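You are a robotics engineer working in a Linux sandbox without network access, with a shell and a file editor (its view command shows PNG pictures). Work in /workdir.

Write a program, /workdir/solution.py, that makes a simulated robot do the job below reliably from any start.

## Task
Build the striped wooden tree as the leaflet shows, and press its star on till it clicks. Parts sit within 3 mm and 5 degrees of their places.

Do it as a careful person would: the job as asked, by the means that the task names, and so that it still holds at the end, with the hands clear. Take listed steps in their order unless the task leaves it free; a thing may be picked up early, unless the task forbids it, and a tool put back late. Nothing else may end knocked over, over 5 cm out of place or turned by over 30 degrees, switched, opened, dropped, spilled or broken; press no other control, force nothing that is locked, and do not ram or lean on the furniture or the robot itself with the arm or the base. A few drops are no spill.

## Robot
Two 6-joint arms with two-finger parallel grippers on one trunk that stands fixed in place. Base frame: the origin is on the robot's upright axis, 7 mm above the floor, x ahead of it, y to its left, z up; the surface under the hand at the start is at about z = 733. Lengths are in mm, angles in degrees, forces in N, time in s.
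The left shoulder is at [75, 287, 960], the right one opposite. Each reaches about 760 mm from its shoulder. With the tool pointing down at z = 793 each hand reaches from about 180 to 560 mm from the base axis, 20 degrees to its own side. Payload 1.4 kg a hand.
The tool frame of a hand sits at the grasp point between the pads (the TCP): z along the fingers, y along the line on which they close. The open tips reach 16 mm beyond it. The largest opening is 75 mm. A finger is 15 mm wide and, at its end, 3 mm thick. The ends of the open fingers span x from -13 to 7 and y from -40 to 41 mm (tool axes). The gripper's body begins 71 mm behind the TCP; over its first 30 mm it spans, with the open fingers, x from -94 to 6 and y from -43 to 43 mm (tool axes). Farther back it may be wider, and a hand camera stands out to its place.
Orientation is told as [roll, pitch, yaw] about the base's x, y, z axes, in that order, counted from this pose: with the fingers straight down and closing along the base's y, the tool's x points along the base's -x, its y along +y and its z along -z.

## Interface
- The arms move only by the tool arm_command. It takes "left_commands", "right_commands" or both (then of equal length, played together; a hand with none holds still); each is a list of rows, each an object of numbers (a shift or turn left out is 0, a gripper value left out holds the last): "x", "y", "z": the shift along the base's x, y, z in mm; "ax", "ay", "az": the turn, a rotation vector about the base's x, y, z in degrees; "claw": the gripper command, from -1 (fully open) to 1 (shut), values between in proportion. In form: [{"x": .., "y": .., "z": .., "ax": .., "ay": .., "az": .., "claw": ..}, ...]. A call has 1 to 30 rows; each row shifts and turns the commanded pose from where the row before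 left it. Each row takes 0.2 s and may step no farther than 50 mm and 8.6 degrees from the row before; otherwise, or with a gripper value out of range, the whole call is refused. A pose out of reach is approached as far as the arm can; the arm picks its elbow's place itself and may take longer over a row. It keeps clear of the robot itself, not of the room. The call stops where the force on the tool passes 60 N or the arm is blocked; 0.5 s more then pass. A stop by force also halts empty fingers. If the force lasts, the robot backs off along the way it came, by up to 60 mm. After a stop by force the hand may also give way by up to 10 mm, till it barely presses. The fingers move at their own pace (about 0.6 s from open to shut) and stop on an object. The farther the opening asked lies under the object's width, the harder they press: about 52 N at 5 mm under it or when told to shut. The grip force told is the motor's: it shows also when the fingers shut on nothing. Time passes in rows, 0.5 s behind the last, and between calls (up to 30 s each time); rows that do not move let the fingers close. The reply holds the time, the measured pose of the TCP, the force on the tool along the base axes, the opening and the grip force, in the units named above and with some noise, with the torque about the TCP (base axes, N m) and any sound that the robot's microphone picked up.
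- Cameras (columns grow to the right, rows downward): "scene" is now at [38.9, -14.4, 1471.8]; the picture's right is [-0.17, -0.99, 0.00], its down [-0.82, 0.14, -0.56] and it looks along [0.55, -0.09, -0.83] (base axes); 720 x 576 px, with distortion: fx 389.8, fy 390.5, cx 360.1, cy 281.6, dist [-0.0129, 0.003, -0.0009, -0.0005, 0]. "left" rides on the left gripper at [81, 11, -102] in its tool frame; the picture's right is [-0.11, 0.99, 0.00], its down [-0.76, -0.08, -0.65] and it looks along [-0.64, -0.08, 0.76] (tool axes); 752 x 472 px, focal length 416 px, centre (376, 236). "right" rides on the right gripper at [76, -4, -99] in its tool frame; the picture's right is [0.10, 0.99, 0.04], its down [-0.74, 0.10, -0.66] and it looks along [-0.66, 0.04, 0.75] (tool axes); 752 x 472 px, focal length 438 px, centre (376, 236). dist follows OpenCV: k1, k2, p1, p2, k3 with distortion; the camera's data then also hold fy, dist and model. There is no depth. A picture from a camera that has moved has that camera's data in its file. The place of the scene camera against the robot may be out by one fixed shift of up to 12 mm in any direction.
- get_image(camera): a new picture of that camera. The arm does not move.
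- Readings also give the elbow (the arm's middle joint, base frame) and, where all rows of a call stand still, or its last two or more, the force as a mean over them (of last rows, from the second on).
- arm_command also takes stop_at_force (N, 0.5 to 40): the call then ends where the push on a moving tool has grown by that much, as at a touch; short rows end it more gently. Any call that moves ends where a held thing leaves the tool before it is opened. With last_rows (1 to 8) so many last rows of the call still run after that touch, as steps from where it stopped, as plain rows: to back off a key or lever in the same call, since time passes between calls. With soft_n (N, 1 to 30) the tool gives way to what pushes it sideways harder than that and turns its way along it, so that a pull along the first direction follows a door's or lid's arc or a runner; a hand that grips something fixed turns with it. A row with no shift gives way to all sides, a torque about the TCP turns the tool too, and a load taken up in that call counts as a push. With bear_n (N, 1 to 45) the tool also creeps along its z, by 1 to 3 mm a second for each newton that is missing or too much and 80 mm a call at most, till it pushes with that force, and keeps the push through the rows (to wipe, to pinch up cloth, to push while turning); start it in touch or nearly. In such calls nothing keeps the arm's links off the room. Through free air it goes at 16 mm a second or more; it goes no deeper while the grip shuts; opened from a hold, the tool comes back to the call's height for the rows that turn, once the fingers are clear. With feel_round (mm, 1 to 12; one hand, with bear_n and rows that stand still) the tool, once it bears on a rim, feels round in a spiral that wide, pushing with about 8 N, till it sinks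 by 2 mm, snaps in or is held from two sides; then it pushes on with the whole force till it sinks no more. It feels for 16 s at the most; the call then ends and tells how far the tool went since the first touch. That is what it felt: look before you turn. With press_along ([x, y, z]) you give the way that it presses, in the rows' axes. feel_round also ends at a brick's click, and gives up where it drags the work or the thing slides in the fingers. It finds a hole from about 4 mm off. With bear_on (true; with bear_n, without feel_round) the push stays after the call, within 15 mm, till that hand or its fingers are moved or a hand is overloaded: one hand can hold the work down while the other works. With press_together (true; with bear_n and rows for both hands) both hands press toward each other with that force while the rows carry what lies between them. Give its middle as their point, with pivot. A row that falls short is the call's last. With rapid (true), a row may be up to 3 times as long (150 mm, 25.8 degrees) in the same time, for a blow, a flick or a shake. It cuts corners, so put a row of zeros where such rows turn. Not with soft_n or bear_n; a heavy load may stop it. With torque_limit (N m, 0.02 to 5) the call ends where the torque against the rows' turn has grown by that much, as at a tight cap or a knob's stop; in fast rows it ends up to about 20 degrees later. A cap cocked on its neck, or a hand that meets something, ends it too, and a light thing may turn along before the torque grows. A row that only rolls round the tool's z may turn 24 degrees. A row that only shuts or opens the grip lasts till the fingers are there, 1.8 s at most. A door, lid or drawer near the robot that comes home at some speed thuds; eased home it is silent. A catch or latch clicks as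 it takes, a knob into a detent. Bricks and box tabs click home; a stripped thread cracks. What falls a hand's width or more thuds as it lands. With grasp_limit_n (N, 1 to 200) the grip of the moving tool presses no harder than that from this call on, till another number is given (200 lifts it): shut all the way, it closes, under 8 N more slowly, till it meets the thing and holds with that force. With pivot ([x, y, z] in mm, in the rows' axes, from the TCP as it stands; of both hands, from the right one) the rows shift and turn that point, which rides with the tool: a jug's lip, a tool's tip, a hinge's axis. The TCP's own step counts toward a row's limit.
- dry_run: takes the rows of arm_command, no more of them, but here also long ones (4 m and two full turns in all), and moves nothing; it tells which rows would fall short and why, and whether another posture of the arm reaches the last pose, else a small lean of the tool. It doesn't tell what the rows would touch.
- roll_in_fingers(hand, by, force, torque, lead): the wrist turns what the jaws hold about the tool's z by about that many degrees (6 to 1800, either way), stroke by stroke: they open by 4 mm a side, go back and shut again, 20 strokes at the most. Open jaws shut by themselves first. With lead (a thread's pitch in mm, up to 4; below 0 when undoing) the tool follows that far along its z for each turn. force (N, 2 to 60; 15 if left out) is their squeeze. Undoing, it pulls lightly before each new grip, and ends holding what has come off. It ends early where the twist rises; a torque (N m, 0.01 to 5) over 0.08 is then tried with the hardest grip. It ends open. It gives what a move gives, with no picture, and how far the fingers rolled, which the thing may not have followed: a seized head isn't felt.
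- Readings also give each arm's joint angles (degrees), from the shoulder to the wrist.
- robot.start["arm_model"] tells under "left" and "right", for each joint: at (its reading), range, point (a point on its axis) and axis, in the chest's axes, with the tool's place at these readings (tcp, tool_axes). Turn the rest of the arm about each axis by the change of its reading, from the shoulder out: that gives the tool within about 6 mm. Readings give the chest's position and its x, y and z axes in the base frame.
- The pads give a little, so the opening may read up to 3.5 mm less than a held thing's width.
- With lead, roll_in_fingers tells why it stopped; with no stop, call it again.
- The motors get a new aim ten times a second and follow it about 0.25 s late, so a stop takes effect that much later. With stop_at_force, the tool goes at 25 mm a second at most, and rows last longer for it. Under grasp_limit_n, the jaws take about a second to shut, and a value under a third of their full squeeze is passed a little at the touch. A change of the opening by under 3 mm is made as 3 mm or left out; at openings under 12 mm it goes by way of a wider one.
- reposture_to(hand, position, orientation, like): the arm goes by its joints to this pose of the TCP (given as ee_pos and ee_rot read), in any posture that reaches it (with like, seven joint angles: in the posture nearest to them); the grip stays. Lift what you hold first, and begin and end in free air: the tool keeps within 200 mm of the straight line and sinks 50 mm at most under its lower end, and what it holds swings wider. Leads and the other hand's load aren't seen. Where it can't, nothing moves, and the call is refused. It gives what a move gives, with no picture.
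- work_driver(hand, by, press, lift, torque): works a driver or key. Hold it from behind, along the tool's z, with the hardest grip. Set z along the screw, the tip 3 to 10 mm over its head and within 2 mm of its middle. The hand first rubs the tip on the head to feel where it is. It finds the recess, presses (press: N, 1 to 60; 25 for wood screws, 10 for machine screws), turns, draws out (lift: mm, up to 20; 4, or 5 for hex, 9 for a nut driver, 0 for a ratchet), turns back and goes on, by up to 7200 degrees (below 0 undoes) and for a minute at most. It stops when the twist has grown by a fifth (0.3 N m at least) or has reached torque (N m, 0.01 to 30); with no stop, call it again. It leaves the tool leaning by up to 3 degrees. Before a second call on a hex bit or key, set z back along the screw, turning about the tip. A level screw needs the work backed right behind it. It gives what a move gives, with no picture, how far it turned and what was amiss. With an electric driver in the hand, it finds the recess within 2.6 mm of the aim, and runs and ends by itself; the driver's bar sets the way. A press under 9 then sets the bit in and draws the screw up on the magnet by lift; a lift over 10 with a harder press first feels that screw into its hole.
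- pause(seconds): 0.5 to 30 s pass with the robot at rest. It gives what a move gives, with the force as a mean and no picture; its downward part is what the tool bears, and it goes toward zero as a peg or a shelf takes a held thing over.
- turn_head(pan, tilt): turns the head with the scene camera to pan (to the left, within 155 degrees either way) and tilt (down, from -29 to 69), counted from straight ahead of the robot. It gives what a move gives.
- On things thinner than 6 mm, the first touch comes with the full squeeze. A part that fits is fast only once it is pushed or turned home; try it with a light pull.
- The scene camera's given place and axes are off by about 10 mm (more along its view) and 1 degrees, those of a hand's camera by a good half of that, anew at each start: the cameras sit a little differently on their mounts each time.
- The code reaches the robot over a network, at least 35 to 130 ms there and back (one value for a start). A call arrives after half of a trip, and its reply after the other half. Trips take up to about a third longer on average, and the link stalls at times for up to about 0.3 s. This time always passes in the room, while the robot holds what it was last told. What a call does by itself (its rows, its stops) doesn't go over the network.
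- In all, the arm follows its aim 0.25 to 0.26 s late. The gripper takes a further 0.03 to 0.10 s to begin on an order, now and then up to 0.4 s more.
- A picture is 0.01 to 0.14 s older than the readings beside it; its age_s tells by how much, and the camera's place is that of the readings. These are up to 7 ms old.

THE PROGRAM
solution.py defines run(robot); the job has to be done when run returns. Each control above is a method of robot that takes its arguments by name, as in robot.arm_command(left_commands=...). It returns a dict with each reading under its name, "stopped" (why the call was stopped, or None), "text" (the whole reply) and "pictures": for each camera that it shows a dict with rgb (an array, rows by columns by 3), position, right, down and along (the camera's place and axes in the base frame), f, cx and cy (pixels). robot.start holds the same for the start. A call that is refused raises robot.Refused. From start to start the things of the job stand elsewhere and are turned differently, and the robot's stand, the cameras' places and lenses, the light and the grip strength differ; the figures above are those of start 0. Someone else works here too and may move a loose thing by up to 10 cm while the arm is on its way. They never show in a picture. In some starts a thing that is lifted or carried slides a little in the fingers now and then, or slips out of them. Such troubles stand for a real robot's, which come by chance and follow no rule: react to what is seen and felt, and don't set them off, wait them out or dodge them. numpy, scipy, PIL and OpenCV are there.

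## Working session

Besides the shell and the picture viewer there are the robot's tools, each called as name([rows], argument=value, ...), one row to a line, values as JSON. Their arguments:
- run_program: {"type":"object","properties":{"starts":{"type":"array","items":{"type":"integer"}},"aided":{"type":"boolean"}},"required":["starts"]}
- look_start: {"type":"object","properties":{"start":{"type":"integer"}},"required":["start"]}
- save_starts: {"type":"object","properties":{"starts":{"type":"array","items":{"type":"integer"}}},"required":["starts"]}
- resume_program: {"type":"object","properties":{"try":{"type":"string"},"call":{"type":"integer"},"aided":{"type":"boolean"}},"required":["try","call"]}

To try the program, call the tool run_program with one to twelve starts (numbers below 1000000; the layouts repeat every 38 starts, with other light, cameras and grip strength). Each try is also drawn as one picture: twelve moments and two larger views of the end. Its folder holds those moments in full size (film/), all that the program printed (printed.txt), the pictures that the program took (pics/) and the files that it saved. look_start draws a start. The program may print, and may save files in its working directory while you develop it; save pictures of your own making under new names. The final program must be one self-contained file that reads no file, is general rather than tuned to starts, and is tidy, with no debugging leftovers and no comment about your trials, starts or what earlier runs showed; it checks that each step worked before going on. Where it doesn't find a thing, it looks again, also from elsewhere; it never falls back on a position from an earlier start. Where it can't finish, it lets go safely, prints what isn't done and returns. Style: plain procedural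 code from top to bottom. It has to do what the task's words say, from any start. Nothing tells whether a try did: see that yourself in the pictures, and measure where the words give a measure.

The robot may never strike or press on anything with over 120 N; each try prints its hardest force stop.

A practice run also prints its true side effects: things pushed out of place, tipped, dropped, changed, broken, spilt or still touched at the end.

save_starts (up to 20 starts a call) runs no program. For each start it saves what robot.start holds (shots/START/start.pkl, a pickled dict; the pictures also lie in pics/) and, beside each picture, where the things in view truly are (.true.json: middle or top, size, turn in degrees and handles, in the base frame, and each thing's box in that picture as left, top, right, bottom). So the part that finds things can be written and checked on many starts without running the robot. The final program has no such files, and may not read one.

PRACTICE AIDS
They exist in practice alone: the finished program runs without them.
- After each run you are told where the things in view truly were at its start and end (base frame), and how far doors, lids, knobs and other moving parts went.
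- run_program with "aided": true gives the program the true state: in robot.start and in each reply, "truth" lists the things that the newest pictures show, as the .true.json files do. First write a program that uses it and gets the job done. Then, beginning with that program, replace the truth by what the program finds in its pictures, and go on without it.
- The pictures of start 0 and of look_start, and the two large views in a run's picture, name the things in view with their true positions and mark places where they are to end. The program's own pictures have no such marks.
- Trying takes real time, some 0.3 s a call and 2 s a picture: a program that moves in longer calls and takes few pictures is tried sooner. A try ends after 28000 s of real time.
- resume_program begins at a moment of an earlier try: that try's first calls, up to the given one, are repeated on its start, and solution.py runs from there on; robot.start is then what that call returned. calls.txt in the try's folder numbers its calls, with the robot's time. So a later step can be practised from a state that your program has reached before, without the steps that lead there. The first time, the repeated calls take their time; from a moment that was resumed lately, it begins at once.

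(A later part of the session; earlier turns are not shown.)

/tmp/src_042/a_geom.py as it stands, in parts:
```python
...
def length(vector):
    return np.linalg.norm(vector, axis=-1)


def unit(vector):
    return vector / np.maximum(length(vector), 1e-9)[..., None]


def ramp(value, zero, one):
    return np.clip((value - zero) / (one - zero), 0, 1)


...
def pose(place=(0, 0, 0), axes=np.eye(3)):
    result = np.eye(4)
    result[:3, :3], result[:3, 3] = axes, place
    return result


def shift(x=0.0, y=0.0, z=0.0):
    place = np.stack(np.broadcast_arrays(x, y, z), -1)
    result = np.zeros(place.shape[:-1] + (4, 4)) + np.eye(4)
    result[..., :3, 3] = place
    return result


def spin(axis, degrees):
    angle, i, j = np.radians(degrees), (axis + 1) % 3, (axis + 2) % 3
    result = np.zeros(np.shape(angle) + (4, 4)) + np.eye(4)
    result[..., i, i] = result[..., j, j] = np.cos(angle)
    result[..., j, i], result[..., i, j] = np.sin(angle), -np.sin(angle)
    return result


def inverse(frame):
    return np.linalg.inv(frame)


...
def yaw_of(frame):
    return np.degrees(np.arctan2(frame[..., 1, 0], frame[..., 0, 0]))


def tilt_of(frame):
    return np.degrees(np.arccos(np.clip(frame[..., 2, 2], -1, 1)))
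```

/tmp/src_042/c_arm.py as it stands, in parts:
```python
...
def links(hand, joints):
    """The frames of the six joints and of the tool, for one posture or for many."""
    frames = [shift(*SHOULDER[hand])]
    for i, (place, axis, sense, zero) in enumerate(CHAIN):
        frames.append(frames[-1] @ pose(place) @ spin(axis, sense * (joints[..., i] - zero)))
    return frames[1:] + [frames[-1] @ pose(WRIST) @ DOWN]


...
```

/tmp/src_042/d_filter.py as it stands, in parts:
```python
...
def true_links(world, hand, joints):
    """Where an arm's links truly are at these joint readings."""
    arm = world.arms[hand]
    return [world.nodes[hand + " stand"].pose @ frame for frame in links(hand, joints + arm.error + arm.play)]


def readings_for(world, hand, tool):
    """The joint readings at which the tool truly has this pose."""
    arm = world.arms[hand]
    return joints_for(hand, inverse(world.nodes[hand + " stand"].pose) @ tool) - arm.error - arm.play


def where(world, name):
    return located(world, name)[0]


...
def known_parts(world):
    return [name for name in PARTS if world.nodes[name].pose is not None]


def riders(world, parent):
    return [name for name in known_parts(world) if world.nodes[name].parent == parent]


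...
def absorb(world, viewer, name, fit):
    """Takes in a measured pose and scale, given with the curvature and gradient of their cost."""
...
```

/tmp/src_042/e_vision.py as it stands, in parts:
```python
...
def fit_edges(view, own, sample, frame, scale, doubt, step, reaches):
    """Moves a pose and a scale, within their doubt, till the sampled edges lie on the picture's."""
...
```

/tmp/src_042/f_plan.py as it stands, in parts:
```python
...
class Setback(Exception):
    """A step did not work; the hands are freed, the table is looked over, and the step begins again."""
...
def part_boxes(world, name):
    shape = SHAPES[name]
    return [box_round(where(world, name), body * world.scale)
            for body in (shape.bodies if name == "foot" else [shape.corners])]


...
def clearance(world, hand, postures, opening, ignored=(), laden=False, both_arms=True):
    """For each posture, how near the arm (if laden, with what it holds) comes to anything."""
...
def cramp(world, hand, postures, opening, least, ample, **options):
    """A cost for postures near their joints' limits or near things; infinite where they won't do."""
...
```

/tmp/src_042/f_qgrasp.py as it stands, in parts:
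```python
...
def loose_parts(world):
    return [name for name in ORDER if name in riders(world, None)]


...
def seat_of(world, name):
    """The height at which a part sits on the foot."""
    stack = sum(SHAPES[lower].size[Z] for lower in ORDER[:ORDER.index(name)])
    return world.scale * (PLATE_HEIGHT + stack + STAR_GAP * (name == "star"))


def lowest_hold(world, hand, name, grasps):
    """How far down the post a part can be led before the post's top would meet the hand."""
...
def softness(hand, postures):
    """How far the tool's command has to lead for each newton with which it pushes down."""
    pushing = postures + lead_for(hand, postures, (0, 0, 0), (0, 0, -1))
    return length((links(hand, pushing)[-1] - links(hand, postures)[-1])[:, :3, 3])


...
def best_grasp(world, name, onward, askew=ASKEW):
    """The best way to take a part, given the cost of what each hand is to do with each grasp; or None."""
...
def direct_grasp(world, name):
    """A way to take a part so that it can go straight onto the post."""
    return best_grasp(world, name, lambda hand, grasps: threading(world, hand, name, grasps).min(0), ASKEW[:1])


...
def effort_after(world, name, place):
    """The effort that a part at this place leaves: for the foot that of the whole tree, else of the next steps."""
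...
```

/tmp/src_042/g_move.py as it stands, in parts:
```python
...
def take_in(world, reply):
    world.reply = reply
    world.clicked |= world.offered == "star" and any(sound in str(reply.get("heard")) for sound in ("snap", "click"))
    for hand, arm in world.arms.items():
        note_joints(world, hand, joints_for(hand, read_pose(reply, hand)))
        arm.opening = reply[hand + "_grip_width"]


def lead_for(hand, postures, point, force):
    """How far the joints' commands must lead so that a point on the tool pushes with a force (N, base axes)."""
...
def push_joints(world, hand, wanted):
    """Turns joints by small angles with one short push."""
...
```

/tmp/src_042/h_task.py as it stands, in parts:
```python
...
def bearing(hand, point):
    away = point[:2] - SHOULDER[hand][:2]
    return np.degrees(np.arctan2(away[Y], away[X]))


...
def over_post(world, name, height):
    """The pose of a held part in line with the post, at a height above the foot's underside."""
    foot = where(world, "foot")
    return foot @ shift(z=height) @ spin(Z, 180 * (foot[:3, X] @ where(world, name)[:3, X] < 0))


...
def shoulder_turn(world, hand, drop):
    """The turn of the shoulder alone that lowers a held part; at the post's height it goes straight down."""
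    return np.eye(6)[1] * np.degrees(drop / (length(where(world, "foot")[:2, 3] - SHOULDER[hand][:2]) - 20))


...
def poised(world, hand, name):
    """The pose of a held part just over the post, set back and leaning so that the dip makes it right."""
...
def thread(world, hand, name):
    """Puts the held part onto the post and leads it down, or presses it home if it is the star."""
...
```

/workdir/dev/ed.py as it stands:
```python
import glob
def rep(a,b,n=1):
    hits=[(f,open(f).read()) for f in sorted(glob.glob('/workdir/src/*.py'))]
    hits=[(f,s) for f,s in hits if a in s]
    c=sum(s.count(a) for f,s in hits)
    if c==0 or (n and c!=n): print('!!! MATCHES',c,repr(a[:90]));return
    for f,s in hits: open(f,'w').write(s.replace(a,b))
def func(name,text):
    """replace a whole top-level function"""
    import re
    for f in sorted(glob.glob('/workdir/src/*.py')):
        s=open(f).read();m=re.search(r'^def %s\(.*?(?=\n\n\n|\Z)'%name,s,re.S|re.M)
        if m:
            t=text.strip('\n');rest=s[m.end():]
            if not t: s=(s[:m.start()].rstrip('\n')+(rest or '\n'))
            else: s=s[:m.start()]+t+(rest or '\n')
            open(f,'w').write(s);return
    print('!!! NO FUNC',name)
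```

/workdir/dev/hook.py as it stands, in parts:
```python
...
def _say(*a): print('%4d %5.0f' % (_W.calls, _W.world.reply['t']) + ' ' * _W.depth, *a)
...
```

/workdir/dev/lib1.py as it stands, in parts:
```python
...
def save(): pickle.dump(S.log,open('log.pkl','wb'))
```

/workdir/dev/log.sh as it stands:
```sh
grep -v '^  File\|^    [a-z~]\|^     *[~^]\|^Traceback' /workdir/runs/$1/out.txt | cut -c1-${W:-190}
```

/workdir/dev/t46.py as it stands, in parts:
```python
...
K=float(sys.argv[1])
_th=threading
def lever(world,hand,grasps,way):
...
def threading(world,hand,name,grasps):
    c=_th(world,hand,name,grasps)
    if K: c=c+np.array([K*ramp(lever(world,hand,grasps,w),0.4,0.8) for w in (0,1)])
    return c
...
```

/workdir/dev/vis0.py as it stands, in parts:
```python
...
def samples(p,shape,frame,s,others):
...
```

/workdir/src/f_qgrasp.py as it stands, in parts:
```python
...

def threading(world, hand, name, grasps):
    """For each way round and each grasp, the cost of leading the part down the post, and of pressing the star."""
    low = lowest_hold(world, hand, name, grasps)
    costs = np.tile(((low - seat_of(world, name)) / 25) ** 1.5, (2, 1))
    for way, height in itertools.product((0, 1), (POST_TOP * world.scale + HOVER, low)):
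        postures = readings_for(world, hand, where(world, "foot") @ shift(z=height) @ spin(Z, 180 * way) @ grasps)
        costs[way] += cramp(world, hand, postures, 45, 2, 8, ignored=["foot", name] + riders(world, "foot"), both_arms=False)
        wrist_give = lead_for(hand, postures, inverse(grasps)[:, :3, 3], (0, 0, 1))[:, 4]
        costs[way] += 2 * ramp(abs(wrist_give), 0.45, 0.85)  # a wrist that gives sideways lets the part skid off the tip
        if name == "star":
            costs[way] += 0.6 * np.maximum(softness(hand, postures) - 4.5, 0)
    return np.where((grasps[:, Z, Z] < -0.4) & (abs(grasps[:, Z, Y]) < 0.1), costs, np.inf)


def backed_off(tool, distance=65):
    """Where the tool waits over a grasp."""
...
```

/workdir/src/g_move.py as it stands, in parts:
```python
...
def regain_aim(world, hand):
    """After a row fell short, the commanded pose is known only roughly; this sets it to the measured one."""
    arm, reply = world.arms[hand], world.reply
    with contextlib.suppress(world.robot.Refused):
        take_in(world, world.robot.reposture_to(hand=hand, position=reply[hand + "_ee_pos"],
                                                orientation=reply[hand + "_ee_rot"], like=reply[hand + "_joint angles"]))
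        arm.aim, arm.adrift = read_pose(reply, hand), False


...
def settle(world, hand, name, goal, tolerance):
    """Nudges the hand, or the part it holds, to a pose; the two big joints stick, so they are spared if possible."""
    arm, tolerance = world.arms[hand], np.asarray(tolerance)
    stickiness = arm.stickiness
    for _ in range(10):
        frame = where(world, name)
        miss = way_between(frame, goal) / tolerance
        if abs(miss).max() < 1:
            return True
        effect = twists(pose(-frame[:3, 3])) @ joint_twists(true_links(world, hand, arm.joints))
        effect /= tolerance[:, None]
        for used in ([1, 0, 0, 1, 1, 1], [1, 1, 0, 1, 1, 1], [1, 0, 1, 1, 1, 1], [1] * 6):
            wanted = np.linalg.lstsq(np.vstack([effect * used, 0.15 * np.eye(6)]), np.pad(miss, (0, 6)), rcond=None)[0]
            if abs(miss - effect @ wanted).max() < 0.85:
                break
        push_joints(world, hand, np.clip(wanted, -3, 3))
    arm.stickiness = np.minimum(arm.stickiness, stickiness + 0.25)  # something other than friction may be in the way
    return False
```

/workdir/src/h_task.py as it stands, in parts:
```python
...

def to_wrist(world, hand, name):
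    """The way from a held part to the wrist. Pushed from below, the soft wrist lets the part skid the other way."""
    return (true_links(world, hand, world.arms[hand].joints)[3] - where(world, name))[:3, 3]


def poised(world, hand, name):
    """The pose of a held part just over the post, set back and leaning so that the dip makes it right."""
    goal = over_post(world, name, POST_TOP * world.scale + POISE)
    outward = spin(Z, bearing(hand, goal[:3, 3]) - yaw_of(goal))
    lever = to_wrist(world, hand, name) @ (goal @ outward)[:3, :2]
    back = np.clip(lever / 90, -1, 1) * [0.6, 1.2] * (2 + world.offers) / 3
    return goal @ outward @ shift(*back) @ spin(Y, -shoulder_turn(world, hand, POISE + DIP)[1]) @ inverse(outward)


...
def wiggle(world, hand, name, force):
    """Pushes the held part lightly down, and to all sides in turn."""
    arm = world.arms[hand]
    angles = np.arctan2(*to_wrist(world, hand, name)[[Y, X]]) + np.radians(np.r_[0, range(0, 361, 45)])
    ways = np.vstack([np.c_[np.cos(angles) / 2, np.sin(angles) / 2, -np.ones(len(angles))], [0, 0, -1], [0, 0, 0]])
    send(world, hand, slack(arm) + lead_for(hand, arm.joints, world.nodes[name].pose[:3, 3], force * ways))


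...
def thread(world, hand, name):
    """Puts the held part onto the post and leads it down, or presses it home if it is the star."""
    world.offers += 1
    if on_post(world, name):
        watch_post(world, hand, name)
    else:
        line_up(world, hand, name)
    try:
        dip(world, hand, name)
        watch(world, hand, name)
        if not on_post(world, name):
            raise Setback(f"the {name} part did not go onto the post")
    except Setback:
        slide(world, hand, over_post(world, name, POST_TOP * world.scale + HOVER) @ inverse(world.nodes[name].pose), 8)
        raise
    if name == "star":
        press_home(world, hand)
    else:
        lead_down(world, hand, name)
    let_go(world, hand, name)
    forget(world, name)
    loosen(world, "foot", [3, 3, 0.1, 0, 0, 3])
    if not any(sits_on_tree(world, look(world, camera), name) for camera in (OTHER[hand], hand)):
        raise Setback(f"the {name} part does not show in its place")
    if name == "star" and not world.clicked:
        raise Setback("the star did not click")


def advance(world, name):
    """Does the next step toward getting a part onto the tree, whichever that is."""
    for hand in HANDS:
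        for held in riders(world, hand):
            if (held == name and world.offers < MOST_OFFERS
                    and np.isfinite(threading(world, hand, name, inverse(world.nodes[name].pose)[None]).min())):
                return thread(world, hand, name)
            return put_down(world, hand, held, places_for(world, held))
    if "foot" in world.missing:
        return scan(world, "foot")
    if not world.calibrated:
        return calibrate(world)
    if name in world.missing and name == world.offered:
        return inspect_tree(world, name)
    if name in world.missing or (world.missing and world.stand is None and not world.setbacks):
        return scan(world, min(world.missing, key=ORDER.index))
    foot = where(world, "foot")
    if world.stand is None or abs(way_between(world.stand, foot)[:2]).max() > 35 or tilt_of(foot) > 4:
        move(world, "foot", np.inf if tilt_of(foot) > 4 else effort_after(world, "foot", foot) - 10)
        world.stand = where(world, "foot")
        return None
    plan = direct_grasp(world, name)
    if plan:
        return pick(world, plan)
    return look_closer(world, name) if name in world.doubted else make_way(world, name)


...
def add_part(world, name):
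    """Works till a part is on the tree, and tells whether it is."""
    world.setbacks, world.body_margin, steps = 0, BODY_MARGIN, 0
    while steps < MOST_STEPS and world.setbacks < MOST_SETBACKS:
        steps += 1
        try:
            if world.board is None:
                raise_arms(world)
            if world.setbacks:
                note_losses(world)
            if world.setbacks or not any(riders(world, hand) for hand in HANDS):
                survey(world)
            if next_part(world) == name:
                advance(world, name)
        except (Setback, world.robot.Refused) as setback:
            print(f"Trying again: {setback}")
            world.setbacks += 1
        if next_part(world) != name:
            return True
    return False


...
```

```bash
cd /workdir && cat src/b_shapes.py | sed -n 1,75p; cat > dev/t48.py <<'EOF'
exec(open('/workdir/dev/load.py').read())
import re
R=[]
for d in sorted(sum((glob.glob('/workdir/runs/'+p) for p in sys.argv[1:]),[])):
    if not os.path.exists(d+'/poses.pkl'): continue
    L=pickle.load(open(d+'/poses.pkl','rb'))
    lines=open(d+'/out.txt').read().splitlines()
    for i,l in enumerate(lines):
        m=re.match(r' *(\d+) +\d+ +dip (\w+) (\w+)',l)
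        if not m or 'post [' not in lines[i-1]: continue
        c,h,n=int(m[1]),m[2],m[3]
        ih,po=[np.array(x.split(),float) for x in re.findall(r'\[([^\]]*)\]',lines[i-1])]
        if po[2]<0: continue
        wig=fail=0
        for k in lines[i+1:]:
            wig|='wiggle' in k
            fail|='did not go' in k
            if 'lead_down' in k or 'press_home' in k or 'SETBACK' in k: break
        J=L[c][h]; T=links(h,J)[-1]
        fw=unit(T[:3,X]*[1,1,0]); off=fw*length(ih[:2])-[0,0,ih[2]]
        p=T[:3,:3].T@off; P=(T@pose(p))[:3,3]
        ld=lead_for(h,J,p,[0,0,1.])
        rad=unit((P-SHOULDER[h])[:2]); tan=np.array([-rad[1],rad[0]])
        lev=(links(h,J)[3][:3,3]-P)[:2]; s=np.sign(lev@tan)
        d1=(links(h,L[c+1][h])[-1]@pose(p))[:3,3]-P
        R.append((po[:2]@rad,po[:2]@tan*s,po[2],lev@rad,abs(lev@tan),wig|fail,fail,d1[:2]@rad,d1[:2]@tan*s,d1[2],*(L[c+1][h]-J),n=='star',n=='trunk',J[2]))
R=np.array(R,float); np.save('/tmp/R.npy',R); print(len(R))
def tab(name,v,edges,M=True):
    print(name,' | '.join('%.1f..%.1f n%d %.2f/%.2f'%(a,b,m.sum(),*R[m,5:7].mean(0)) for a,b in zip(edges,edges[1:]) for m in [(v>=a)&(v<b)&M] if m.any()))
E=[-4,-1.2,-.8,-.4,0,.4,.8,4]
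tab('rad',R[:,0],E)
for a,b in ((0,40),(40,90),(90,300)): tab('tan lever %d'%a,R[:,1],E,(R[:,4]>=a)&(R[:,4]<b))
tab('z',R[:,2],[0,4,6,8,10,20]); tab('radlever',R[:,3],[-300,-150,-100,-50,0,50,200]); tab('star',R[:,16],[0,.5,2]); tab('trunk',R[:,17],[0,.5,2])
for nm,m in (('ok',R[:,5]==0),('caught',(R[:,5]==1)&(R[:,6]==0)),('fail',R[:,6]==1)): print(nm,m.sum(),'d1',R[m,7:10].mean(0),R[m,7:10].std(0),'dJ',R[m,10:16].mean(0),R[m,10:16].std(0))
m=R[:,5]==0; print('after ok dips: rad,tan',(R[m,:2]+R[m,7:9]).mean(0),(R[m,:2]+R[m,7:9]).std(0))
EOF
python dev/t48.py '03[1-9]_*' '04*'
```

```text
# ---------------------------------------------------------------- the kit, at scale 1

SLATS = ["green", "red", "teal", "orange", "cream", "purple", "blue", "pink"]
ORDER = ["trunk"] + SLATS + ["star"]
PARTS = ["foot"] + ORDER
WIDTH, SLAT_HEIGHT, TRUNK_HEIGHT, PLATE_HEIGHT, POST_TOP = 23.45, 17.3, 25.2, 21.5, 201.8
STAR_MIDDLE, STAR_THICKNESS, STAR_WAIST, STAR_GAP = 37.7, 12.9, 31.0, 2.5
WOOD_WEIGHT = 8e-6  # N for each cubic mm
BOARD_HALF = np.array([151.0, 390.0])

# Hue, how far it may differ from kit to kit, and saturation, all against the board's grey.
COLOURS = {"foot": (24, 24, 0.45), "trunk": (19, 24, 0.42), "green": (127, 32, 0.38), "red": (2, 28, 1.05),
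           "teal": (183, 20, 0.62), "orange": (28, 23, 1.1), "cream": (32, 32, 0.17), "purple": (276, 24, 0.49),
           "blue": (222, 20, 0.66), "pink": (334, 22, 0.64), "star": (49, 15, 1.05)}


def ring(long, wide, z):
    return np.array([[1, -1, 0], [1, 1, 0], [-1, 1, 0], [-1, -1, 0]]) * [long / 2, wide / 2, 0] + [0, 0, z]


def loft(rings):
    """Edges (two ends, two face normals) of a body through rings that run anticlockwise about its axis."""
    axis = unit(rings[-1].mean(0) - rings[0].mean(0))
    count = len(rings[0])
    sides = [unit(np.cross(np.roll(a, -1, 0) - a, b - a)) for a, b in zip(rings, rings[1:])]
    layers = [np.tile(-axis, (count, 1))] + sides + [np.tile(axis, (count, 1))]
    edges = []
    for k, points in enumerate(rings):
        for i in range(count):
            edges.append([points[i], points[(i + 1) % count], layers[k][i], layers[k + 1][i]])
            if k < len(sides):
                edges.append([points[i], rings[k + 1][i], sides[k][i - 1], sides[k][i]])
    return edges


def shape_of(edges, rounding, bodies):
    corners = np.vstack(bodies)
    return SimpleNamespace(
        edges=np.array(edges), rounding=np.broadcast_to(rounding, len(edges)), bodies=bodies,
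        planes=[np.unique(ConvexHull(body).equations.round(5), axis=0) for body in bodies],
        corners=corners, size=np.ptp(corners, axis=0),
        weight=WOOD_WEIGHT * sum(ConvexHull(body).volume for body in bodies))


def block_shape(bottom, top, height):
    rings = [ring(bottom, WIDTH, 0), ring(top, WIDTH, height)]
    edges = loft(rings)
    for z, normal in ((0, (0, 0, -1)), (height, (0, 0, 1))):
        hole = ring(14.3, 7.4, z)
        edges += [[a, b, normal, normal] for a, b in zip(hole, np.roll(hole, -1, 0))]
    return shape_of(edges, 0.5, [np.vstack(rings)])


def foot_shape():
    plate = [ring(127.3, 88, 0), ring(127.3, 88, PLATE_HEIGHT)]
    post = [ring(13.5, 6.6, PLATE_HEIGHT), ring(13.5, 6.6, POST_TOP - 2.5), ring(9.5, 2.2, POST_TOP)]
    return shape_of(loft(plate) + loft(post), [2.2] * 12 + [0.4] * 20, [np.vstack(plate), np.vstack(post)])


def star_shape():
    angle, radius = np.radians(36 * np.arange(10)), np.tile([27.9, 12.9], 5)
    faces = [np.c_[radius * np.sin(angle), np.full(10, y), STAR_MIDDLE + radius * np.cos(angle)]
             for y in (-STAR_THICKNESS / 2, STAR_THICKNESS / 2)]
    socket = [ring(20.8, 15.2, 0), ring(20.8, 15.2, 15.1)]
    neck = [ring(12, 12, 15.1), ring(12, 12, STAR_MIDDLE)]
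    rays = [np.vstack([np.vstack([face[[i - 1, i, i + 1]], face.mean(0)]) for face in faces])
            for i in range(0, 10, 2)]
    edges = [edge for edge in loft(faces) if not any(abs(x) < 1 and z < STAR_MIDDLE for x, _, z in edge[:2])]
    return shape_of(edges + loft(socket), 0.4, rays + [np.vstack(socket), np.vstack(neck)])


SHAPES = {"foot": foot_shape(), "trunk": block_shape(33.2, 33.2, TRUNK_HEIGHT), "star": star_shape()}
SHAPES.update({name: block_shape(168 - 17.6 * i, 150.4 - 17.6 * i, SLAT_HEIGHT) for i, name in enumerate(SLATS)})
570
rad -4.0..-1.2 n86 0.34/0.14 | -1.2..-0.8 n139 0.15/0.06 | -0.8..-0.4 n196 0.15/0.04 | -0.4..0.0 n100 0.12/0.03 | 0.0..0.4 n44 0.11/0.07 | 0.4..0.8 n5 0.20/0.20
tan lever 0 -4.0..-1.2 n2 0.50/0.00 | -1.2..-0.8 n29 0.14/0.03 | -0.8..-0.4 n64 0.05/0.00 | -0.4..0.0 n81 0.09/0.00 | 0.0..0.4 n78 0.18/0.01 | 0.4..0.8 n60 0.13/0.00 | 0.8..4.0 n47 0.19/0.02
tan lever 40 -1.2..-0.8 n9 0.00/0.00 | -0.8..-0.4 n19 0.05/0.05 | -0.4..0.0 n30 0.13/0.00 | 0.0..0.4 n20 0.05/0.00 | 0.4..0.8 n15 0.33/0.07 | 0.8..4.0 n28 0.21/0.18
tan lever 90 -1.2..-0.8 n5 0.60/0.60 | -0.8..-0.4 n13 0.31/0.23 | -0.4..0.0 n24 0.29/0.21 | 0.0..0.4 n19 0.42/0.16 | 0.4..0.8 n11 0.45/0.36 | 0.8..4.0 n16 0.50/0.50
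z 0.0..4.0 n68 0.16/0.07 | 4.0..6.0 n229 0.17/0.07 | 6.0..8.0 n199 0.15/0.06 | 8.0..10.0 n70 0.20/0.03 | 10.0..20.0 n4 0.75/0.75
radlever -300.0..-150.0 n10 0.00/0.00 | -150.0..-100.0 n127 0.18/0.00 | -100.0..-50.0 n293 0.23/0.12 | -50.0..0.0 n128 0.07/0.00 | 0.0..50.0 n12 0.00/0.00
star 0.0..0.5 n519 0.18/0.07 | 0.5..2.0 n51 0.10/0.02
trunk 0.0..0.5 n509 0.17/0.07 | 0.5..2.0 n61 0.18/0.03
ok 472 d1 [  0.41  -0.13 -12.5 ] [0.61 0.75 3.26] dJ [-0.    1.82  0.02 -0.21 -0.01 -0.  ] [0.09 0.6  0.19 0.2  0.19 0.07]
caught 62 d1 [ 0.23 -0.16 -9.12] [1.06 0.63 2.32] dJ [ 0.02  1.2  -0.01 -0.12 -0.   -0.  ] [0.08 0.37 0.34 0.17 0.19 0.07]
fail 36 d1 [ 1.86 -1.47 -5.51] [2.66 2.16 1.56] dJ [-0.03  1.39 -0.54  0.05 -0.72 -0.01] [0.09 0.52 1.01 0.28 0.86 0.09]
after ok dips: rad,tan [-0.25 -0.07] [0.6  0.84]
```

```bash
cd /workdir && grep -n "def new_world" -A32 src/d_filter.py | cut -c1-150; cat dev/x_ease.py; cat dev/mk.sh
```

```text
19:def new_world(robot):
20-    """The filter's state: the kit's scale (in percent), the board's level, the arms, cameras and parts."""
21-    world = SimpleNamespace(robot=robot, reply=robot.start, scale=1.0, level=745.0, board=None, peg=None,
22-                            head=np.eye(4), arms={}, nodes={}, greys={}, colours=dict(COLOURS),
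23-                            missing=set(PARTS), doubted=set(), mirages=[], backdrop=None,
24-                            offered=None, offers=0, calibrated=False, stand=None,
25-                            clicked=False, setbacks=0, body_margin=BODY_MARGIN, dice=np.random.default_rng(0))
26-    spread = [3.0, 10.0]
27-
28-    def slots(values):
29-        spread.extend(values)
30-        return np.arange(len(spread) - 6, len(spread))
31-
32-    world.nodes["scene camera"] = SimpleNamespace(parent="head", pose=np.eye(4), at=slots([10, 10, 14, 1, 1, 1]))
33-    for hand in HANDS:
34-        tool = read_pose(robot.start, hand)
35-        bracket = inverse(tool) @ given_pose(robot.start["pictures"][hand])
36-        world.arms[hand] = SimpleNamespace(
37-            joints=joints_for(hand, tool), aim=tool, bracket=bracket, opening=robot.start[hand + "_grip_width"],
38-            error=np.zeros(6), error_at=slots([0.6, 0.6, 0.9, 2.5, 2.5, 2.5]), play=np.zeros(6), play_at=slots(PLAY),
39-            drag=DRAG.copy(), stickiness=np.ones((2, 6)), finger_fits=0, adrift=False)
40-        world.nodes[hand + " camera"] = SimpleNamespace(parent=hand, pose=bracket, at=slots([4, 4, 8, 0.5, 0.5, 0.5]))
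41-        world.nodes[hand + " stand"] = SimpleNamespace(parent=None, pose=np.eye(4), at=slots([12, 12, 8] + [0.02] * 3))
42-    for name in PARTS:
43-        world.nodes[name] = SimpleNamespace(parent=None, pose=None, at=slots([1] * 6))
44-    world.cov = np.diag(np.square(spread))
45-    for hand in HANDS:
46-        near_reading = np.diag([1 / 7.0 ** 2] * 3 + [0] * 4)
47-        absorb(world, None, hand, SimpleNamespace(frame=where(world, hand), scale=1, curvature=near_reading, gradient=0))
48-    return world
49-
50-
51-def located(world, name):
# forces drags and eased set-downs, then runs the whole job
_adv = advance
_done = set()
def advance(w, name):
    global EASED
    if name not in _done and name not in w.missing and w.stand is not None and not any(riders(w, x) for x in HANDS):
        _done.add(name)
        if name in ('red', 'cream', 'pink'):
            _say('=== DRAG', name, where(w, name)[:2, 3]); _say('=== DRAGGED', drag(w, name)); return
        if name in ('trunk', 'green', 'teal', 'purple', 'blue'):
            e = {'trunk': 2, 'green': 3, 'teal': 4, 'purple': 5, 'blue': 6}[name]
            keep = EASED; EASED = EASED[[e] + list(range(7))]
            try: _say('=== EASED', name, e); move(w, name)
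            finally: EASED = keep
            return
    return _adv(w, name)
cd /workdir; cat src/*.py dev/hook.py $1 > solution.py; python -c "import solution"
```

```bash
cd /workdir && cat > /tmp/e.py <<'EOF'
exec(open('/workdir/dev/ed.py').read())
rep("finger_fits=0, adrift=False)","finger_fits=0, tries=0, adrift=False)")
func('threading','''def threading(world, hand, name, grasps):
    """For each way round and each grasp, the cost of leading the part down the post, and of pressing the star.

    A stretched arm is hard to nudge, and a wrist that gives sideways lets the part skid off the post's tip."""
    low, tree = lowest_hold(world, hand, name, grasps), ["foot", name] + riders(world, "foot")
    costs = np.tile(((low - seat_of(world, name)) / 25) ** 1.5 + 2 * world.arms[hand].tries, (2, 1))
    for way, height in itertools.product((0, 1), (POST_TOP * world.scale + HOVER, low)):
        postures = readings_for(world, hand, where(world, "foot") @ shift(z=height) @ spin(Z, 180 * way) @ grasps)
        wrist_give = lead_for(hand, postures, inverse(grasps)[:, :3, 3], (0, 0, 1))[:, 4]
        costs[way] += 4 * ramp(postures[:, 2], 54, 38) + 2 * ramp(abs(wrist_give), 0.45, 0.85)
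        costs[way] += cramp(world, hand, postures, 45, 2, 8, ignored=tree, both_arms=False)
        if name == "star":
            costs[way] += 0.6 * np.maximum(softness(hand, postures) - 4.5, 0)
    return np.where((grasps[:, Z, Z] < -0.4) & (abs(grasps[:, Z, Y]) < 0.1), costs, np.inf)
''')
func('poised','''def poised(world, hand, name):
    """The pose of a held part just over the post, set back and leaning so that the dip makes it right."""
    goal = over_post(world, name, POST_TOP * world.scale + POISE)
    outward = spin(Z, bearing(hand, goal[:3, 3]) - yaw_of(goal))
    return goal @ outward @ shift(-0.3) @ spin(Y, -shoulder_turn(world, hand, POISE + DIP)[1]) @ inverse(outward)
''')
rep('''def to_wrist(world, hand, name):
    """The way from a held part to the wrist. Pushed from below, the soft wrist lets the part skid the other way."""
    return (true_links(world, hand, world.arms[hand].joints)[3] - where(world, name))[:3, 3]


''','')
rep('''    """Pushes the held part lightly down, and to all sides in turn."""
    arm = world.arms[hand]
    angles = np.arctan2(*to_wrist(world, hand, name)[[Y, X]]) + np.radians(np.r_[0, range(0, 361, 45)])
''','''    """Pushes the held part lightly down and to all sides in turn, first toward the wrist, from which it skids away."""
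    arm = world.arms[hand]
    to_wrist = (true_links(world, hand, arm.joints)[3] - where(world, name))[:3, 3]
    angles = np.arctan2(to_wrist[Y], to_wrist[X]) + np.radians(np.r_[0, range(0, 361, 45)])
''')
rep('''        push_joints(world, hand, np.clip(wanted, -3, 3))
''','''        push_joints(world, hand, np.clip(wanted, -3, 3))
        tolerance = tolerance * [1.02, 1.02, 1.05, 1.07, 1.07, 1.07]  # the longer it takes, the less is asked
''')
rep('''    world.offers += 1
''','''    world.offers += 1
    world.arms[hand].tries += 1
''')
rep('''                return thread(world, hand, name)
            return put_down''','''                return thread(world, hand, name)
            if world.arms[hand].tries >= 2 * MOST_OFFERS:  # the tree's place may be to blame
                world.stand = None
            return put_down''')
rep('''effort_after(world, "foot", foot) - 10)''','''effort_after(world, "foot", foot) - len(loose_parts(world)))''')
rep('''    world.setbacks, world.body_margin, steps = 0, BODY_MARGIN, 0
''','''    world.setbacks, world.body_margin, steps = 0, BODY_MARGIN, 0
    for arm in world.arms.values():
        arm.tries = 0
''')
EOF
python /tmp/e.py; cat > dev/x_fail.py <<'EOF'
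# forces failed offers for one part, so that the other hand and then another place for the tree are tried
_lu = line_up
_n = [0]
def line_up(w, hand, name):
    if name == 'blue' and _n[0] < 9:
        _n[0] += 1; _say('=== FORCED', hand, _n[0]); raise Setback('forced')
    return _lu(w, hand, name)
_mv = move
def move(w, name, most=np.inf):
    if name == 'foot' and _n[0]:
        _say('=== TREE MOVE', most); most = np.inf
    return _mv(w, name, most)
EOF
sh dev/mk.sh dev/x_fail.py; timeout 560 python dev/t46.py 0 > /tmp/k5.txt 2>&1; diff <(cut -c1-44 /tmp/k4.txt | sed 's/now.*(/(/') <(cut -c1-44 /tmp/k5.txt| sed 's/now.*(/(/') | grep '^[<>]'; tail -1 /tmp/k5.txt
```

```text
<  2 (490, -40,-168) gap  17 | l
>  2 (530, -20, 168) gap  18 | r
< 22 (480,  60,  36) gap  18 | l
> 22 (470, -50, -12) gap  24 | l
< 28 (450,  80, 180) gap  37 | l
> 28 (440, 100,-144) gap  23 | l
< 31 (400,   0, 180) gap  12 | r
> 31 (400, -40, 180) gap  12 | l
< 36 (490,  30,   0) gap  38 | l
> 36 (480,  70,   0) gap  23 | l
< K 0.0 moves 33 indirect 15 lever>.6 5 >.75 0
> K 0.0 moves 33 indirect 16 lever>.6 5 >.75 0
K 0.0 moves 33 indirect 16 lever>.6 5 >.75 0 of 354 fall mean 11.538425337082156 >60 20
```

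run_program(starts=[368,370,371])

```text
start 368: the program ran to its end; ended at 1146 s after 663 calls; force stops 0; side effects: none; picture: runs/043_start368/film.png
truly, at the start (base frame, mm): tree foot middle [554.0, -137.0, 842.0], turned -122.0 degrees; tree trunk middle [391.0, -50.0, 756.0], turned -72.0 degrees; green tree slat middle [515.0, 261.0, 747.0], turned -128.0 degrees; red tree slat middle [262.0, -240.0, 753.0], turned -128.0 degrees; teal tree slat middle [389.0, -293.0, 753.0], turned -44.0 degrees; orange tree slat middle [629.0, 115.0, 753.0], turned 29.0 degrees; cream tree slat middle [448.0, -210.0, 753.0], turned 6.0 degrees; purple tree slat middle [297.0, -381.0, 753.0], turned -147.0 degrees; blue tree slat middle [421.0, 77.0, 753.0], turned -91.0 degrees; pink tree slat middle [352.0, -175.0, 753.0], turned -58.0 degrees; tree star middle [323.0, -125.0, 776.0], turned 53.0 degrees; tree parts board middle [444.0, -99.0, 746.0], turned -127.0 degrees
truly, at the end (base frame, mm): tree foot middle [487.0, 57.0, 842.0], turned 144.0 degrees; tree trunk middle [487.0, 57.0, 779.0], turned 143.0 degrees; green tree slat middle [487.0, 57.0, 799.0], turned 145.0 degrees; red tree slat middle [487.0, 57.0, 816.0], turned 145.0 degrees; teal tree slat middle [487.0, 57.0, 833.0], turned -35.0 degrees; orange tree slat middle [487.0, 57.0, 850.0], turned -35.0 degrees; cream tree slat middle [487.0, 57.0, 867.0], turned -35.0 degrees; purple tree slat middle [487.0, 57.0, 884.0], turned 144.0 degrees; blue tree slat middle [488.0, 57.0, 901.0], turned 144.0 degrees; pink tree slat middle [488.0, 57.0, 918.0], turned -35.0 degrees; tree star middle [487.0, 57.0, 960.0], turned 145.0 degrees
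The tree is built and its star has clicked on.

start 370: the program ran to its end; ended at 1020 s after 587 calls; force stops 0; side effects: none; picture: runs/043_start370/film.png
truly, at the start (base frame, mm): tree foot middle [557.0, 41.0, 846.0], turned -102.0 degrees; tree trunk middle [424.0, -12.0, 760.0], turned 175.0 degrees; green tree slat middle [495.0, 256.0, 756.0], turned 96.0 degrees; red tree slat middle [424.0, -239.0, 756.0], turned 72.0 degrees; teal tree slat middle [310.0, -213.0, 756.0], turned -96.0 degrees; orange tree slat middle [324.0, 54.0, 756.0], turned -98.0 degrees; cream tree slat middle [349.0, 178.0, 756.0], turned -102.0 degrees; purple tree slat middle [348.0, -239.0, 756.0], turned 91.0 degrees; blue tree slat middle [430.0, 216.0, 756.0], turned -6.0 degrees; pink tree slat middle [587.0, -183.0, 756.0], turned -159.0 degrees; tree star middle [374.0, -69.0, 780.0], turned 88.0 degrees; tree parts board middle [459.0, 22.0, 749.0], turned -92.0 degrees
truly, at the end (base frame, mm): tree foot middle [400.0, 94.0, 846.0], turned 179.0 degrees; tree trunk middle [400.0, 94.0, 783.0], turned 179.0 degrees; green tree slat middle [400.0, 94.0, 803.0], turned 179.0 degrees; red tree slat middle [400.0, 94.0, 821.0], turned 1.0 degrees; teal tree slat middle [400.0, 94.0, 838.0], turned -1.0 degrees; orange tree slat middle [400.0, 94.0, 855.0], turned 179.0 degrees; cream tree slat middle [400.0, 94.0, 872.0], turned -1.0 degrees; purple tree slat middle [400.0, 94.0, 889.0], turned -1.0 degrees; blue tree slat middle [400.0, 94.0, 906.0], turned -1.0 degrees; pink tree slat middle [400.0, 94.0, 923.0], turned 179.0 degrees; tree star middle [400.0, 94.0, 965.0], turned -1.0 degrees
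The tree is built and its star has clicked on.

start 371: the program ran to its end; ended at 1032 s after 616 calls; force stops 0; side effects: none; picture: runs/043_start371/film.png
truly, at the start (base frame, mm): tree foot middle [558.0, 12.0, 840.0], turned -179.0 degrees; tree trunk middle [474.0, -73.0, 752.0], turned 96.0 degrees; green tree slat middle [345.0, -300.0, 748.0], turned 104.0 degrees; red tree slat middle [484.0, 228.0, 748.0], turned -82.0 degrees; teal tree slat middle [580.0, -213.0, 748.0], turned 137.0 degrees; orange tree slat middle [370.0, 201.0, 748.0], turned 10.0 degrees; cream tree slat middle [552.0, 210.0, 748.0], turned 82.0 degrees; purple tree slat middle [432.0, -190.0, 748.0], turned 47.0 degrees; blue tree slat middle [310.0, 138.0, 748.0], turned -38.0 degrees; pink tree slat middle [434.0, -358.0, 748.0], turned -94.0 degrees; tree star middle [405.0, -114.0, 772.0], turned -90.0 degrees; tree parts board middle [464.0, -7.0, 741.0], turned -84.0 degrees; painted t-shirt middle [568.0, 578.0, 765.0], its own corners (two of the hem, then the upper outer ends) [[645.0, 593.0, 735.0], [575.0, 575.0, 735.0], [506.0, 669.0, 734.0], [632.0, 509.0, 734.0]], the middle of its top edge [482.0, 589.0, 738.0], 20% lying open
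truly, at the end (base frame, mm): tree foot middle [432.0, 78.0, 840.0], turned 178.0 degrees; tree trunk middle [432.0, 77.0, 775.0], turned -2.0 degrees; green tree slat middle [432.0, 78.0, 797.0], turned 178.0 degrees; red tree slat middle [432.0, 78.0, 814.0], turned -2.0 degrees; teal tree slat middle [432.0, 78.0, 832.0], turned -180.0 degrees; orange tree slat middle [432.0, 78.0, 849.0], turned -2.0 degrees; cream tree slat middle [432.0, 78.0, 867.0], turned 178.0 degrees; purple tree slat middle [432.0, 78.0, 884.0], turned -2.0 degrees; blue tree slat middle [432.0, 78.0, 902.0], turned 178.0 degrees; pink tree slat middle [432.0, 78.0, 920.0], turned -2.0 degrees; tree star middle [432.0, 78.0, 963.0], turned -2.0 degrees
The tree is built and its star has clicked on.
```

```bash
cd /workdir && for s in 368 370 371; do echo == $s; grep -E "===|SETBACK| dip .* blue| move " runs/043_start$s/out.txt | grep -v "SETBACK forced" | cut -c1-70 | awk '{$2="";printf "%s |", $0}'; echo; done
```

```text
== 368
30  move foot |98  move green |107  SETBACK the green part is not at the fingers |110  move green |119  SETBACK the green part is not at the fingers |122  move green |222  SETBACK the teal part lies elsewhere than was thought |225  move teal |234  SETBACK the teal part is not at the fingers |237  move teal |243  SETBACK the teal part lies elsewhere than was thought |403  === FORCED right 1 |405  === FORCED right 2 |407  === FORCED right 3 |434  === FORCED right 4 |436  === FORCED right 5 |438  === FORCED right 6 |450  === TREE MOVE 42.3418650351673 |450  move foot |486  === FORCED right 7 |488  === FORCED right 8 |490  === FORCED right 9 |501  === TREE MOVE 24.79893903023506 |501  move foot |563  dip left blue |
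== 370
31  move foot |344  === FORCED left 1 |346  === FORCED left 2 |348  === FORCED left 3 |372  === FORCED left 4 |374  === FORCED left 5 |376  === FORCED left 6 |386  === TREE MOVE 24.098702703438335 |386  move foot |430  === FORCED left 7 |432  === FORCED left 8 |434  === FORCED left 9 |444  === TREE MOVE 26.57560143176955 |444  move foot |500  dip left blue |
== 371
30  move foot |335  === FORCED left 1 |337  === FORCED left 2 |339  === FORCED left 3 |364  === FORCED right 4 |366  === FORCED right 5 |368  === FORCED right 6 |394  === FORCED right 7 |396  === FORCED right 8 |398  === FORCED right 9 |408  === TREE MOVE 48.454179163255496 |408  move foot |470  dip right blue |522  SETBACK the pink part did not go onto the post |
```

```bash
cd /workdir && W=170 sh dev/log.sh 043_start368 | awk '($1>=215 && $1<=262)' | grep -v fingers.[0-9] | cut -c1-120 | head -42; python dev/replay.py 043_start368 106 233 2>&1 | tail -3
```

```text
 216   385 look scene 10 !green:0.44/0 
 216   385 approach right teal
 219   390  look right 6  
 222   394  look right 3 !teal:0.34/12 
 222   394  search right teal True (array([ 358.6, -250.4,  757.1]), 136, 179)
 222   394  SETBACK the teal part lies elsewhere than was thought
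 225   404 look scene 10 !green:0.48/0 
 225   404 make_way teal
 225   404  move teal
 225   404   approach right teal
 228   411    look right 8  
 231   415    look right 4 !foot:0.10/1 
 232   418    slid [-1.8 -1.1 -1.3 -0.2  0.3 -0. ] F [0.4, 0.2, -0.2]
 233   418    look right 3 !teal:0.08/2 
 234   421    SETBACK the teal part is not at the fingers
 237   427 look scene 10 !green:0.49/0 
 237   427 make_way teal
 237   427  move teal
 237   427   approach right teal
 240   434    look right 7  
 243   438    look right 3 !teal:0.23/0 !foot:0.19/1 
 243   438    search right teal True (array([ 353. , -244.9,  739.2]), 136, 0)
 243   438    SETBACK the teal part lies elsewhere than was thought
 246   446 look scene 10 !green:0.45/0 
 246   446 approach right teal
 249   451  look right 7  
 252   456  look right 4 !foot:0.15/0 
 253   460  slid [-0.1 -0.5 -1.1 -0.2 -0.2  0.1] F [-0.8, 0.8, 0.6]
 254   460  look right 4 !foot:0.10/3 
 254   460  settled right True [ 0.6  0.6  0.1 -0.4 -0.   0.3]
 256   464 slid [ 1.  -0.2 -0.2 -0.1 -0.1 -0.1] F [0.5, -0.6, -1.6]
 257   464 look right 4 teal:0.96/0 !foot:0.08/0 inhand [ 6.9  0.1 19. ]
 259   466 look scene 8 !green:0.49/0 inhand [ 6.9  0.1 19. ]
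 259   466 thread right teal
 259   466  line_up right teal
```

View /workdir/dev/a.png

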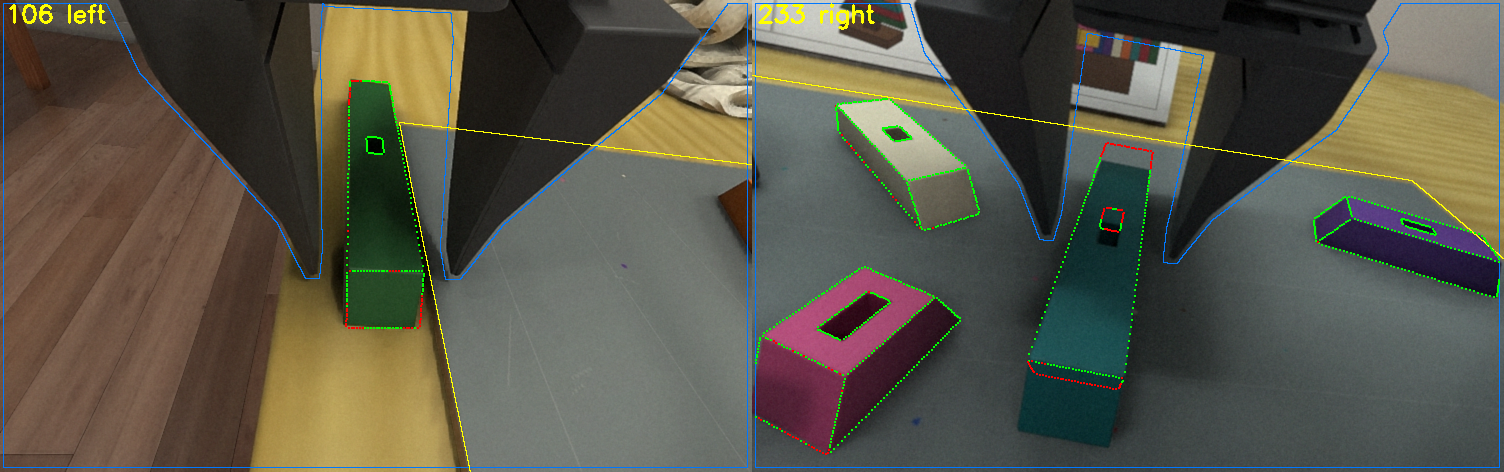

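```bash
cd /workdir && awk 'length>120{print FILENAME": "FNR": "$0}' src/*.py
```

```text
src/d_filter.py: 47:         absorb(world, None, hand, SimpleNamespace(frame=where(world, hand), scale=1, curvature=near_reading, gradient=0))
src/e_vision.py: 290:     fit.support = eigvalsh(normals.T @ (normals * met[samples.rim, None]) + np.eye(2), normals.T @ normals + np.eye(2))[0]
src/e_vision.py: 337:         fit = fit_edges(view, own, sample, frame, 1.0, doubt, np.pad(start @ frame[:3, :3], (0, 4)), (24, 16, 8, 5, 3, 2))
src/e_vision.py: 505:     boxes = [box for other in known_parts(world) if other not in world.missing | {name} for box in part_boxes(world, other)]
src/e_vision.py: 508:     return 0.5 * (view.camera == "scene") * sum(other == name and length(spot - middle) < 25 for other, spot in world.mirages)
src/f_plan.py: 96:         stations += [[[end[0], *high, roll] for roll in (0, end[5])] for high in ((-12, 90, 75, 90), (-30, 100, 65, 90))]
src/f_plan.py: 119:             if (clearance(world, hand, postures, world.arms[hand].opening, laden=True) < np.minimum(wanted, margin)).any():
src/f_qgrasp.py: 155:     plan = direct_grasp(world, name) or best_grasp(world, name, lambda _, grasps: np.where(grasps[:, Z, Z] < -0.55, 15, 40))
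src/g_move.py: 35:                                                 orientation=reply[hand + "_ee_rot"], like=reply[hand + "_joint angles"]))
src/g_move.py: 87:     ahead = path[np.minimum(np.arange(len(path) - 1) + 2, len(path) - 1)] - path[np.maximum(np.arange(len(path) - 1) - 1, 0)]
src/h_task.py: 485:         move(world, "foot", np.inf if tilt_of(foot) > 4 else effort_after(world, "foot", foot) - len(loose_parts(world)))
```

```bash
cd /workdir && cat > /tmp/e.py <<'EOF'
exec(open('/workdir/dev/ed.py').read())
rep('''    for hand in HANDS:
        near_reading = np.diag([1 / 7.0 ** 2] * 3 + [0] * 4)
        absorb(world, None, hand, SimpleNamespace(frame=where(world, hand), scale=1, curvature=near_reading, gradient=0))
''','''    near = np.diag([1 / 7.0 ** 2] * 3 + [0] * 4)  # each tool lies within some millimetres of its reading
    for hand in HANDS:
        absorb(world, None, hand, SimpleNamespace(frame=where(world, hand), scale=1, curvature=near, gradient=0))
''')
rep('''    fit.support = eigvalsh(normals.T @ (normals * met[samples.rim, None]) + np.eye(2), normals.T @ normals + np.eye(2))[0]
''','''    fit.support = eigvalsh(normals.T @ (normals * met[samples.rim, None]) + np.eye(2),
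                           normals.T @ normals + np.eye(2))[0]
''')
rep('''        fit = fit_edges(view, own, sample, frame, 1.0, doubt, np.pad(start @ frame[:3, :3], (0, 4)), (24, 16, 8, 5, 3, 2))
''','''        step = np.pad(start @ frame[:3, :3], (0, 4))
        fit = fit_edges(view, own, sample, frame, 1.0, doubt, step, (24, 16, 8, 5, 3, 2))
''')
rep('''    boxes = [box for other in known_parts(world) if other not in world.missing | {name} for box in part_boxes(world, other)]
''','''    boxes = [box for other in known_parts(world) if other not in world.missing | {name}
             for box in part_boxes(world, other)]
''')
rep('''    return 0.5 * (view.camera == "scene") * sum(other == name and length(spot - middle) < 25 for other, spot in world.mirages)
''','''    vain_looks = sum(other == name and length(spot - middle) < 25 for other, spot in world.mirages)
    return 0.5 * (view.camera == "scene") * vain_looks
''')
rep('''        stations += [[[end[0], *high, roll] for roll in (0, end[5])] for high in ((-12, 90, 75, 90), (-30, 100, 65, 90))]
''','''        for high in ((-12, 90, 75, 90), (-30, 100, 65, 90)):
            stations.append([[end[0], *high, roll] for roll in (0, end[5])])
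''')
rep('''            if (clearance(world, hand, postures, world.arms[hand].opening, laden=True) < np.minimum(wanted, margin)).any():
''','''            found = clearance(world, hand, postures, world.arms[hand].opening, laden=True)
            if (found < np.minimum(wanted, margin)).any():
''')
rep('''    plan = direct_grasp(world, name) or best_grasp(world, name, lambda _, grasps: np.where(grasps[:, Z, Z] < -0.55, 15, 40))
''','''    plan = (direct_grasp(world, name)
            or best_grasp(world, name, lambda _, grasps: np.where(grasps[:, Z, Z] < -0.55, 15, 40)))
''')
rep('''        take_in(world, world.robot.reposture_to(hand=hand, position=reply[hand + "_ee_pos"],
                                                orientation=reply[hand + "_ee_rot"], like=reply[hand + "_joint angles"]))
''','''        take_in(world, world.robot.reposture_to(hand=hand, like=reply[hand + "_joint angles"],
                                                position=reply[hand + "_ee_pos"], orientation=reply[hand + "_ee_rot"]))
''')
rep('''    ahead = path[np.minimum(np.arange(len(path) - 1) + 2, len(path) - 1)] - path[np.maximum(np.arange(len(path) - 1) - 1, 0)]
''','''    steps = np.arange(len(path) - 1)
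    ahead = path[np.minimum(steps + 2, len(steps))] - path[np.maximum(steps - 1, 0)]
''')
rep('''        move(world, "foot", np.inf if tilt_of(foot) > 4 else effort_after(world, "foot", foot) - len(loose_parts(world)))
''','''        worth = np.inf if tilt_of(foot) > 4 else effort_after(world, "foot", foot) - len(loose_parts(world))
        move(world, "foot", worth)
''')
EOF
python /tmp/e.py; sh dev/mk.sh; rm -rf /tmp/src_044; cp -r src /tmp/src_044; awk 'length>120{print FILENAME": "FNR}' src/*.py; python -m pyflakes <(cat src/*.py) 2>&1 | head
```

```text
python3.13: No module named pyflakes
```

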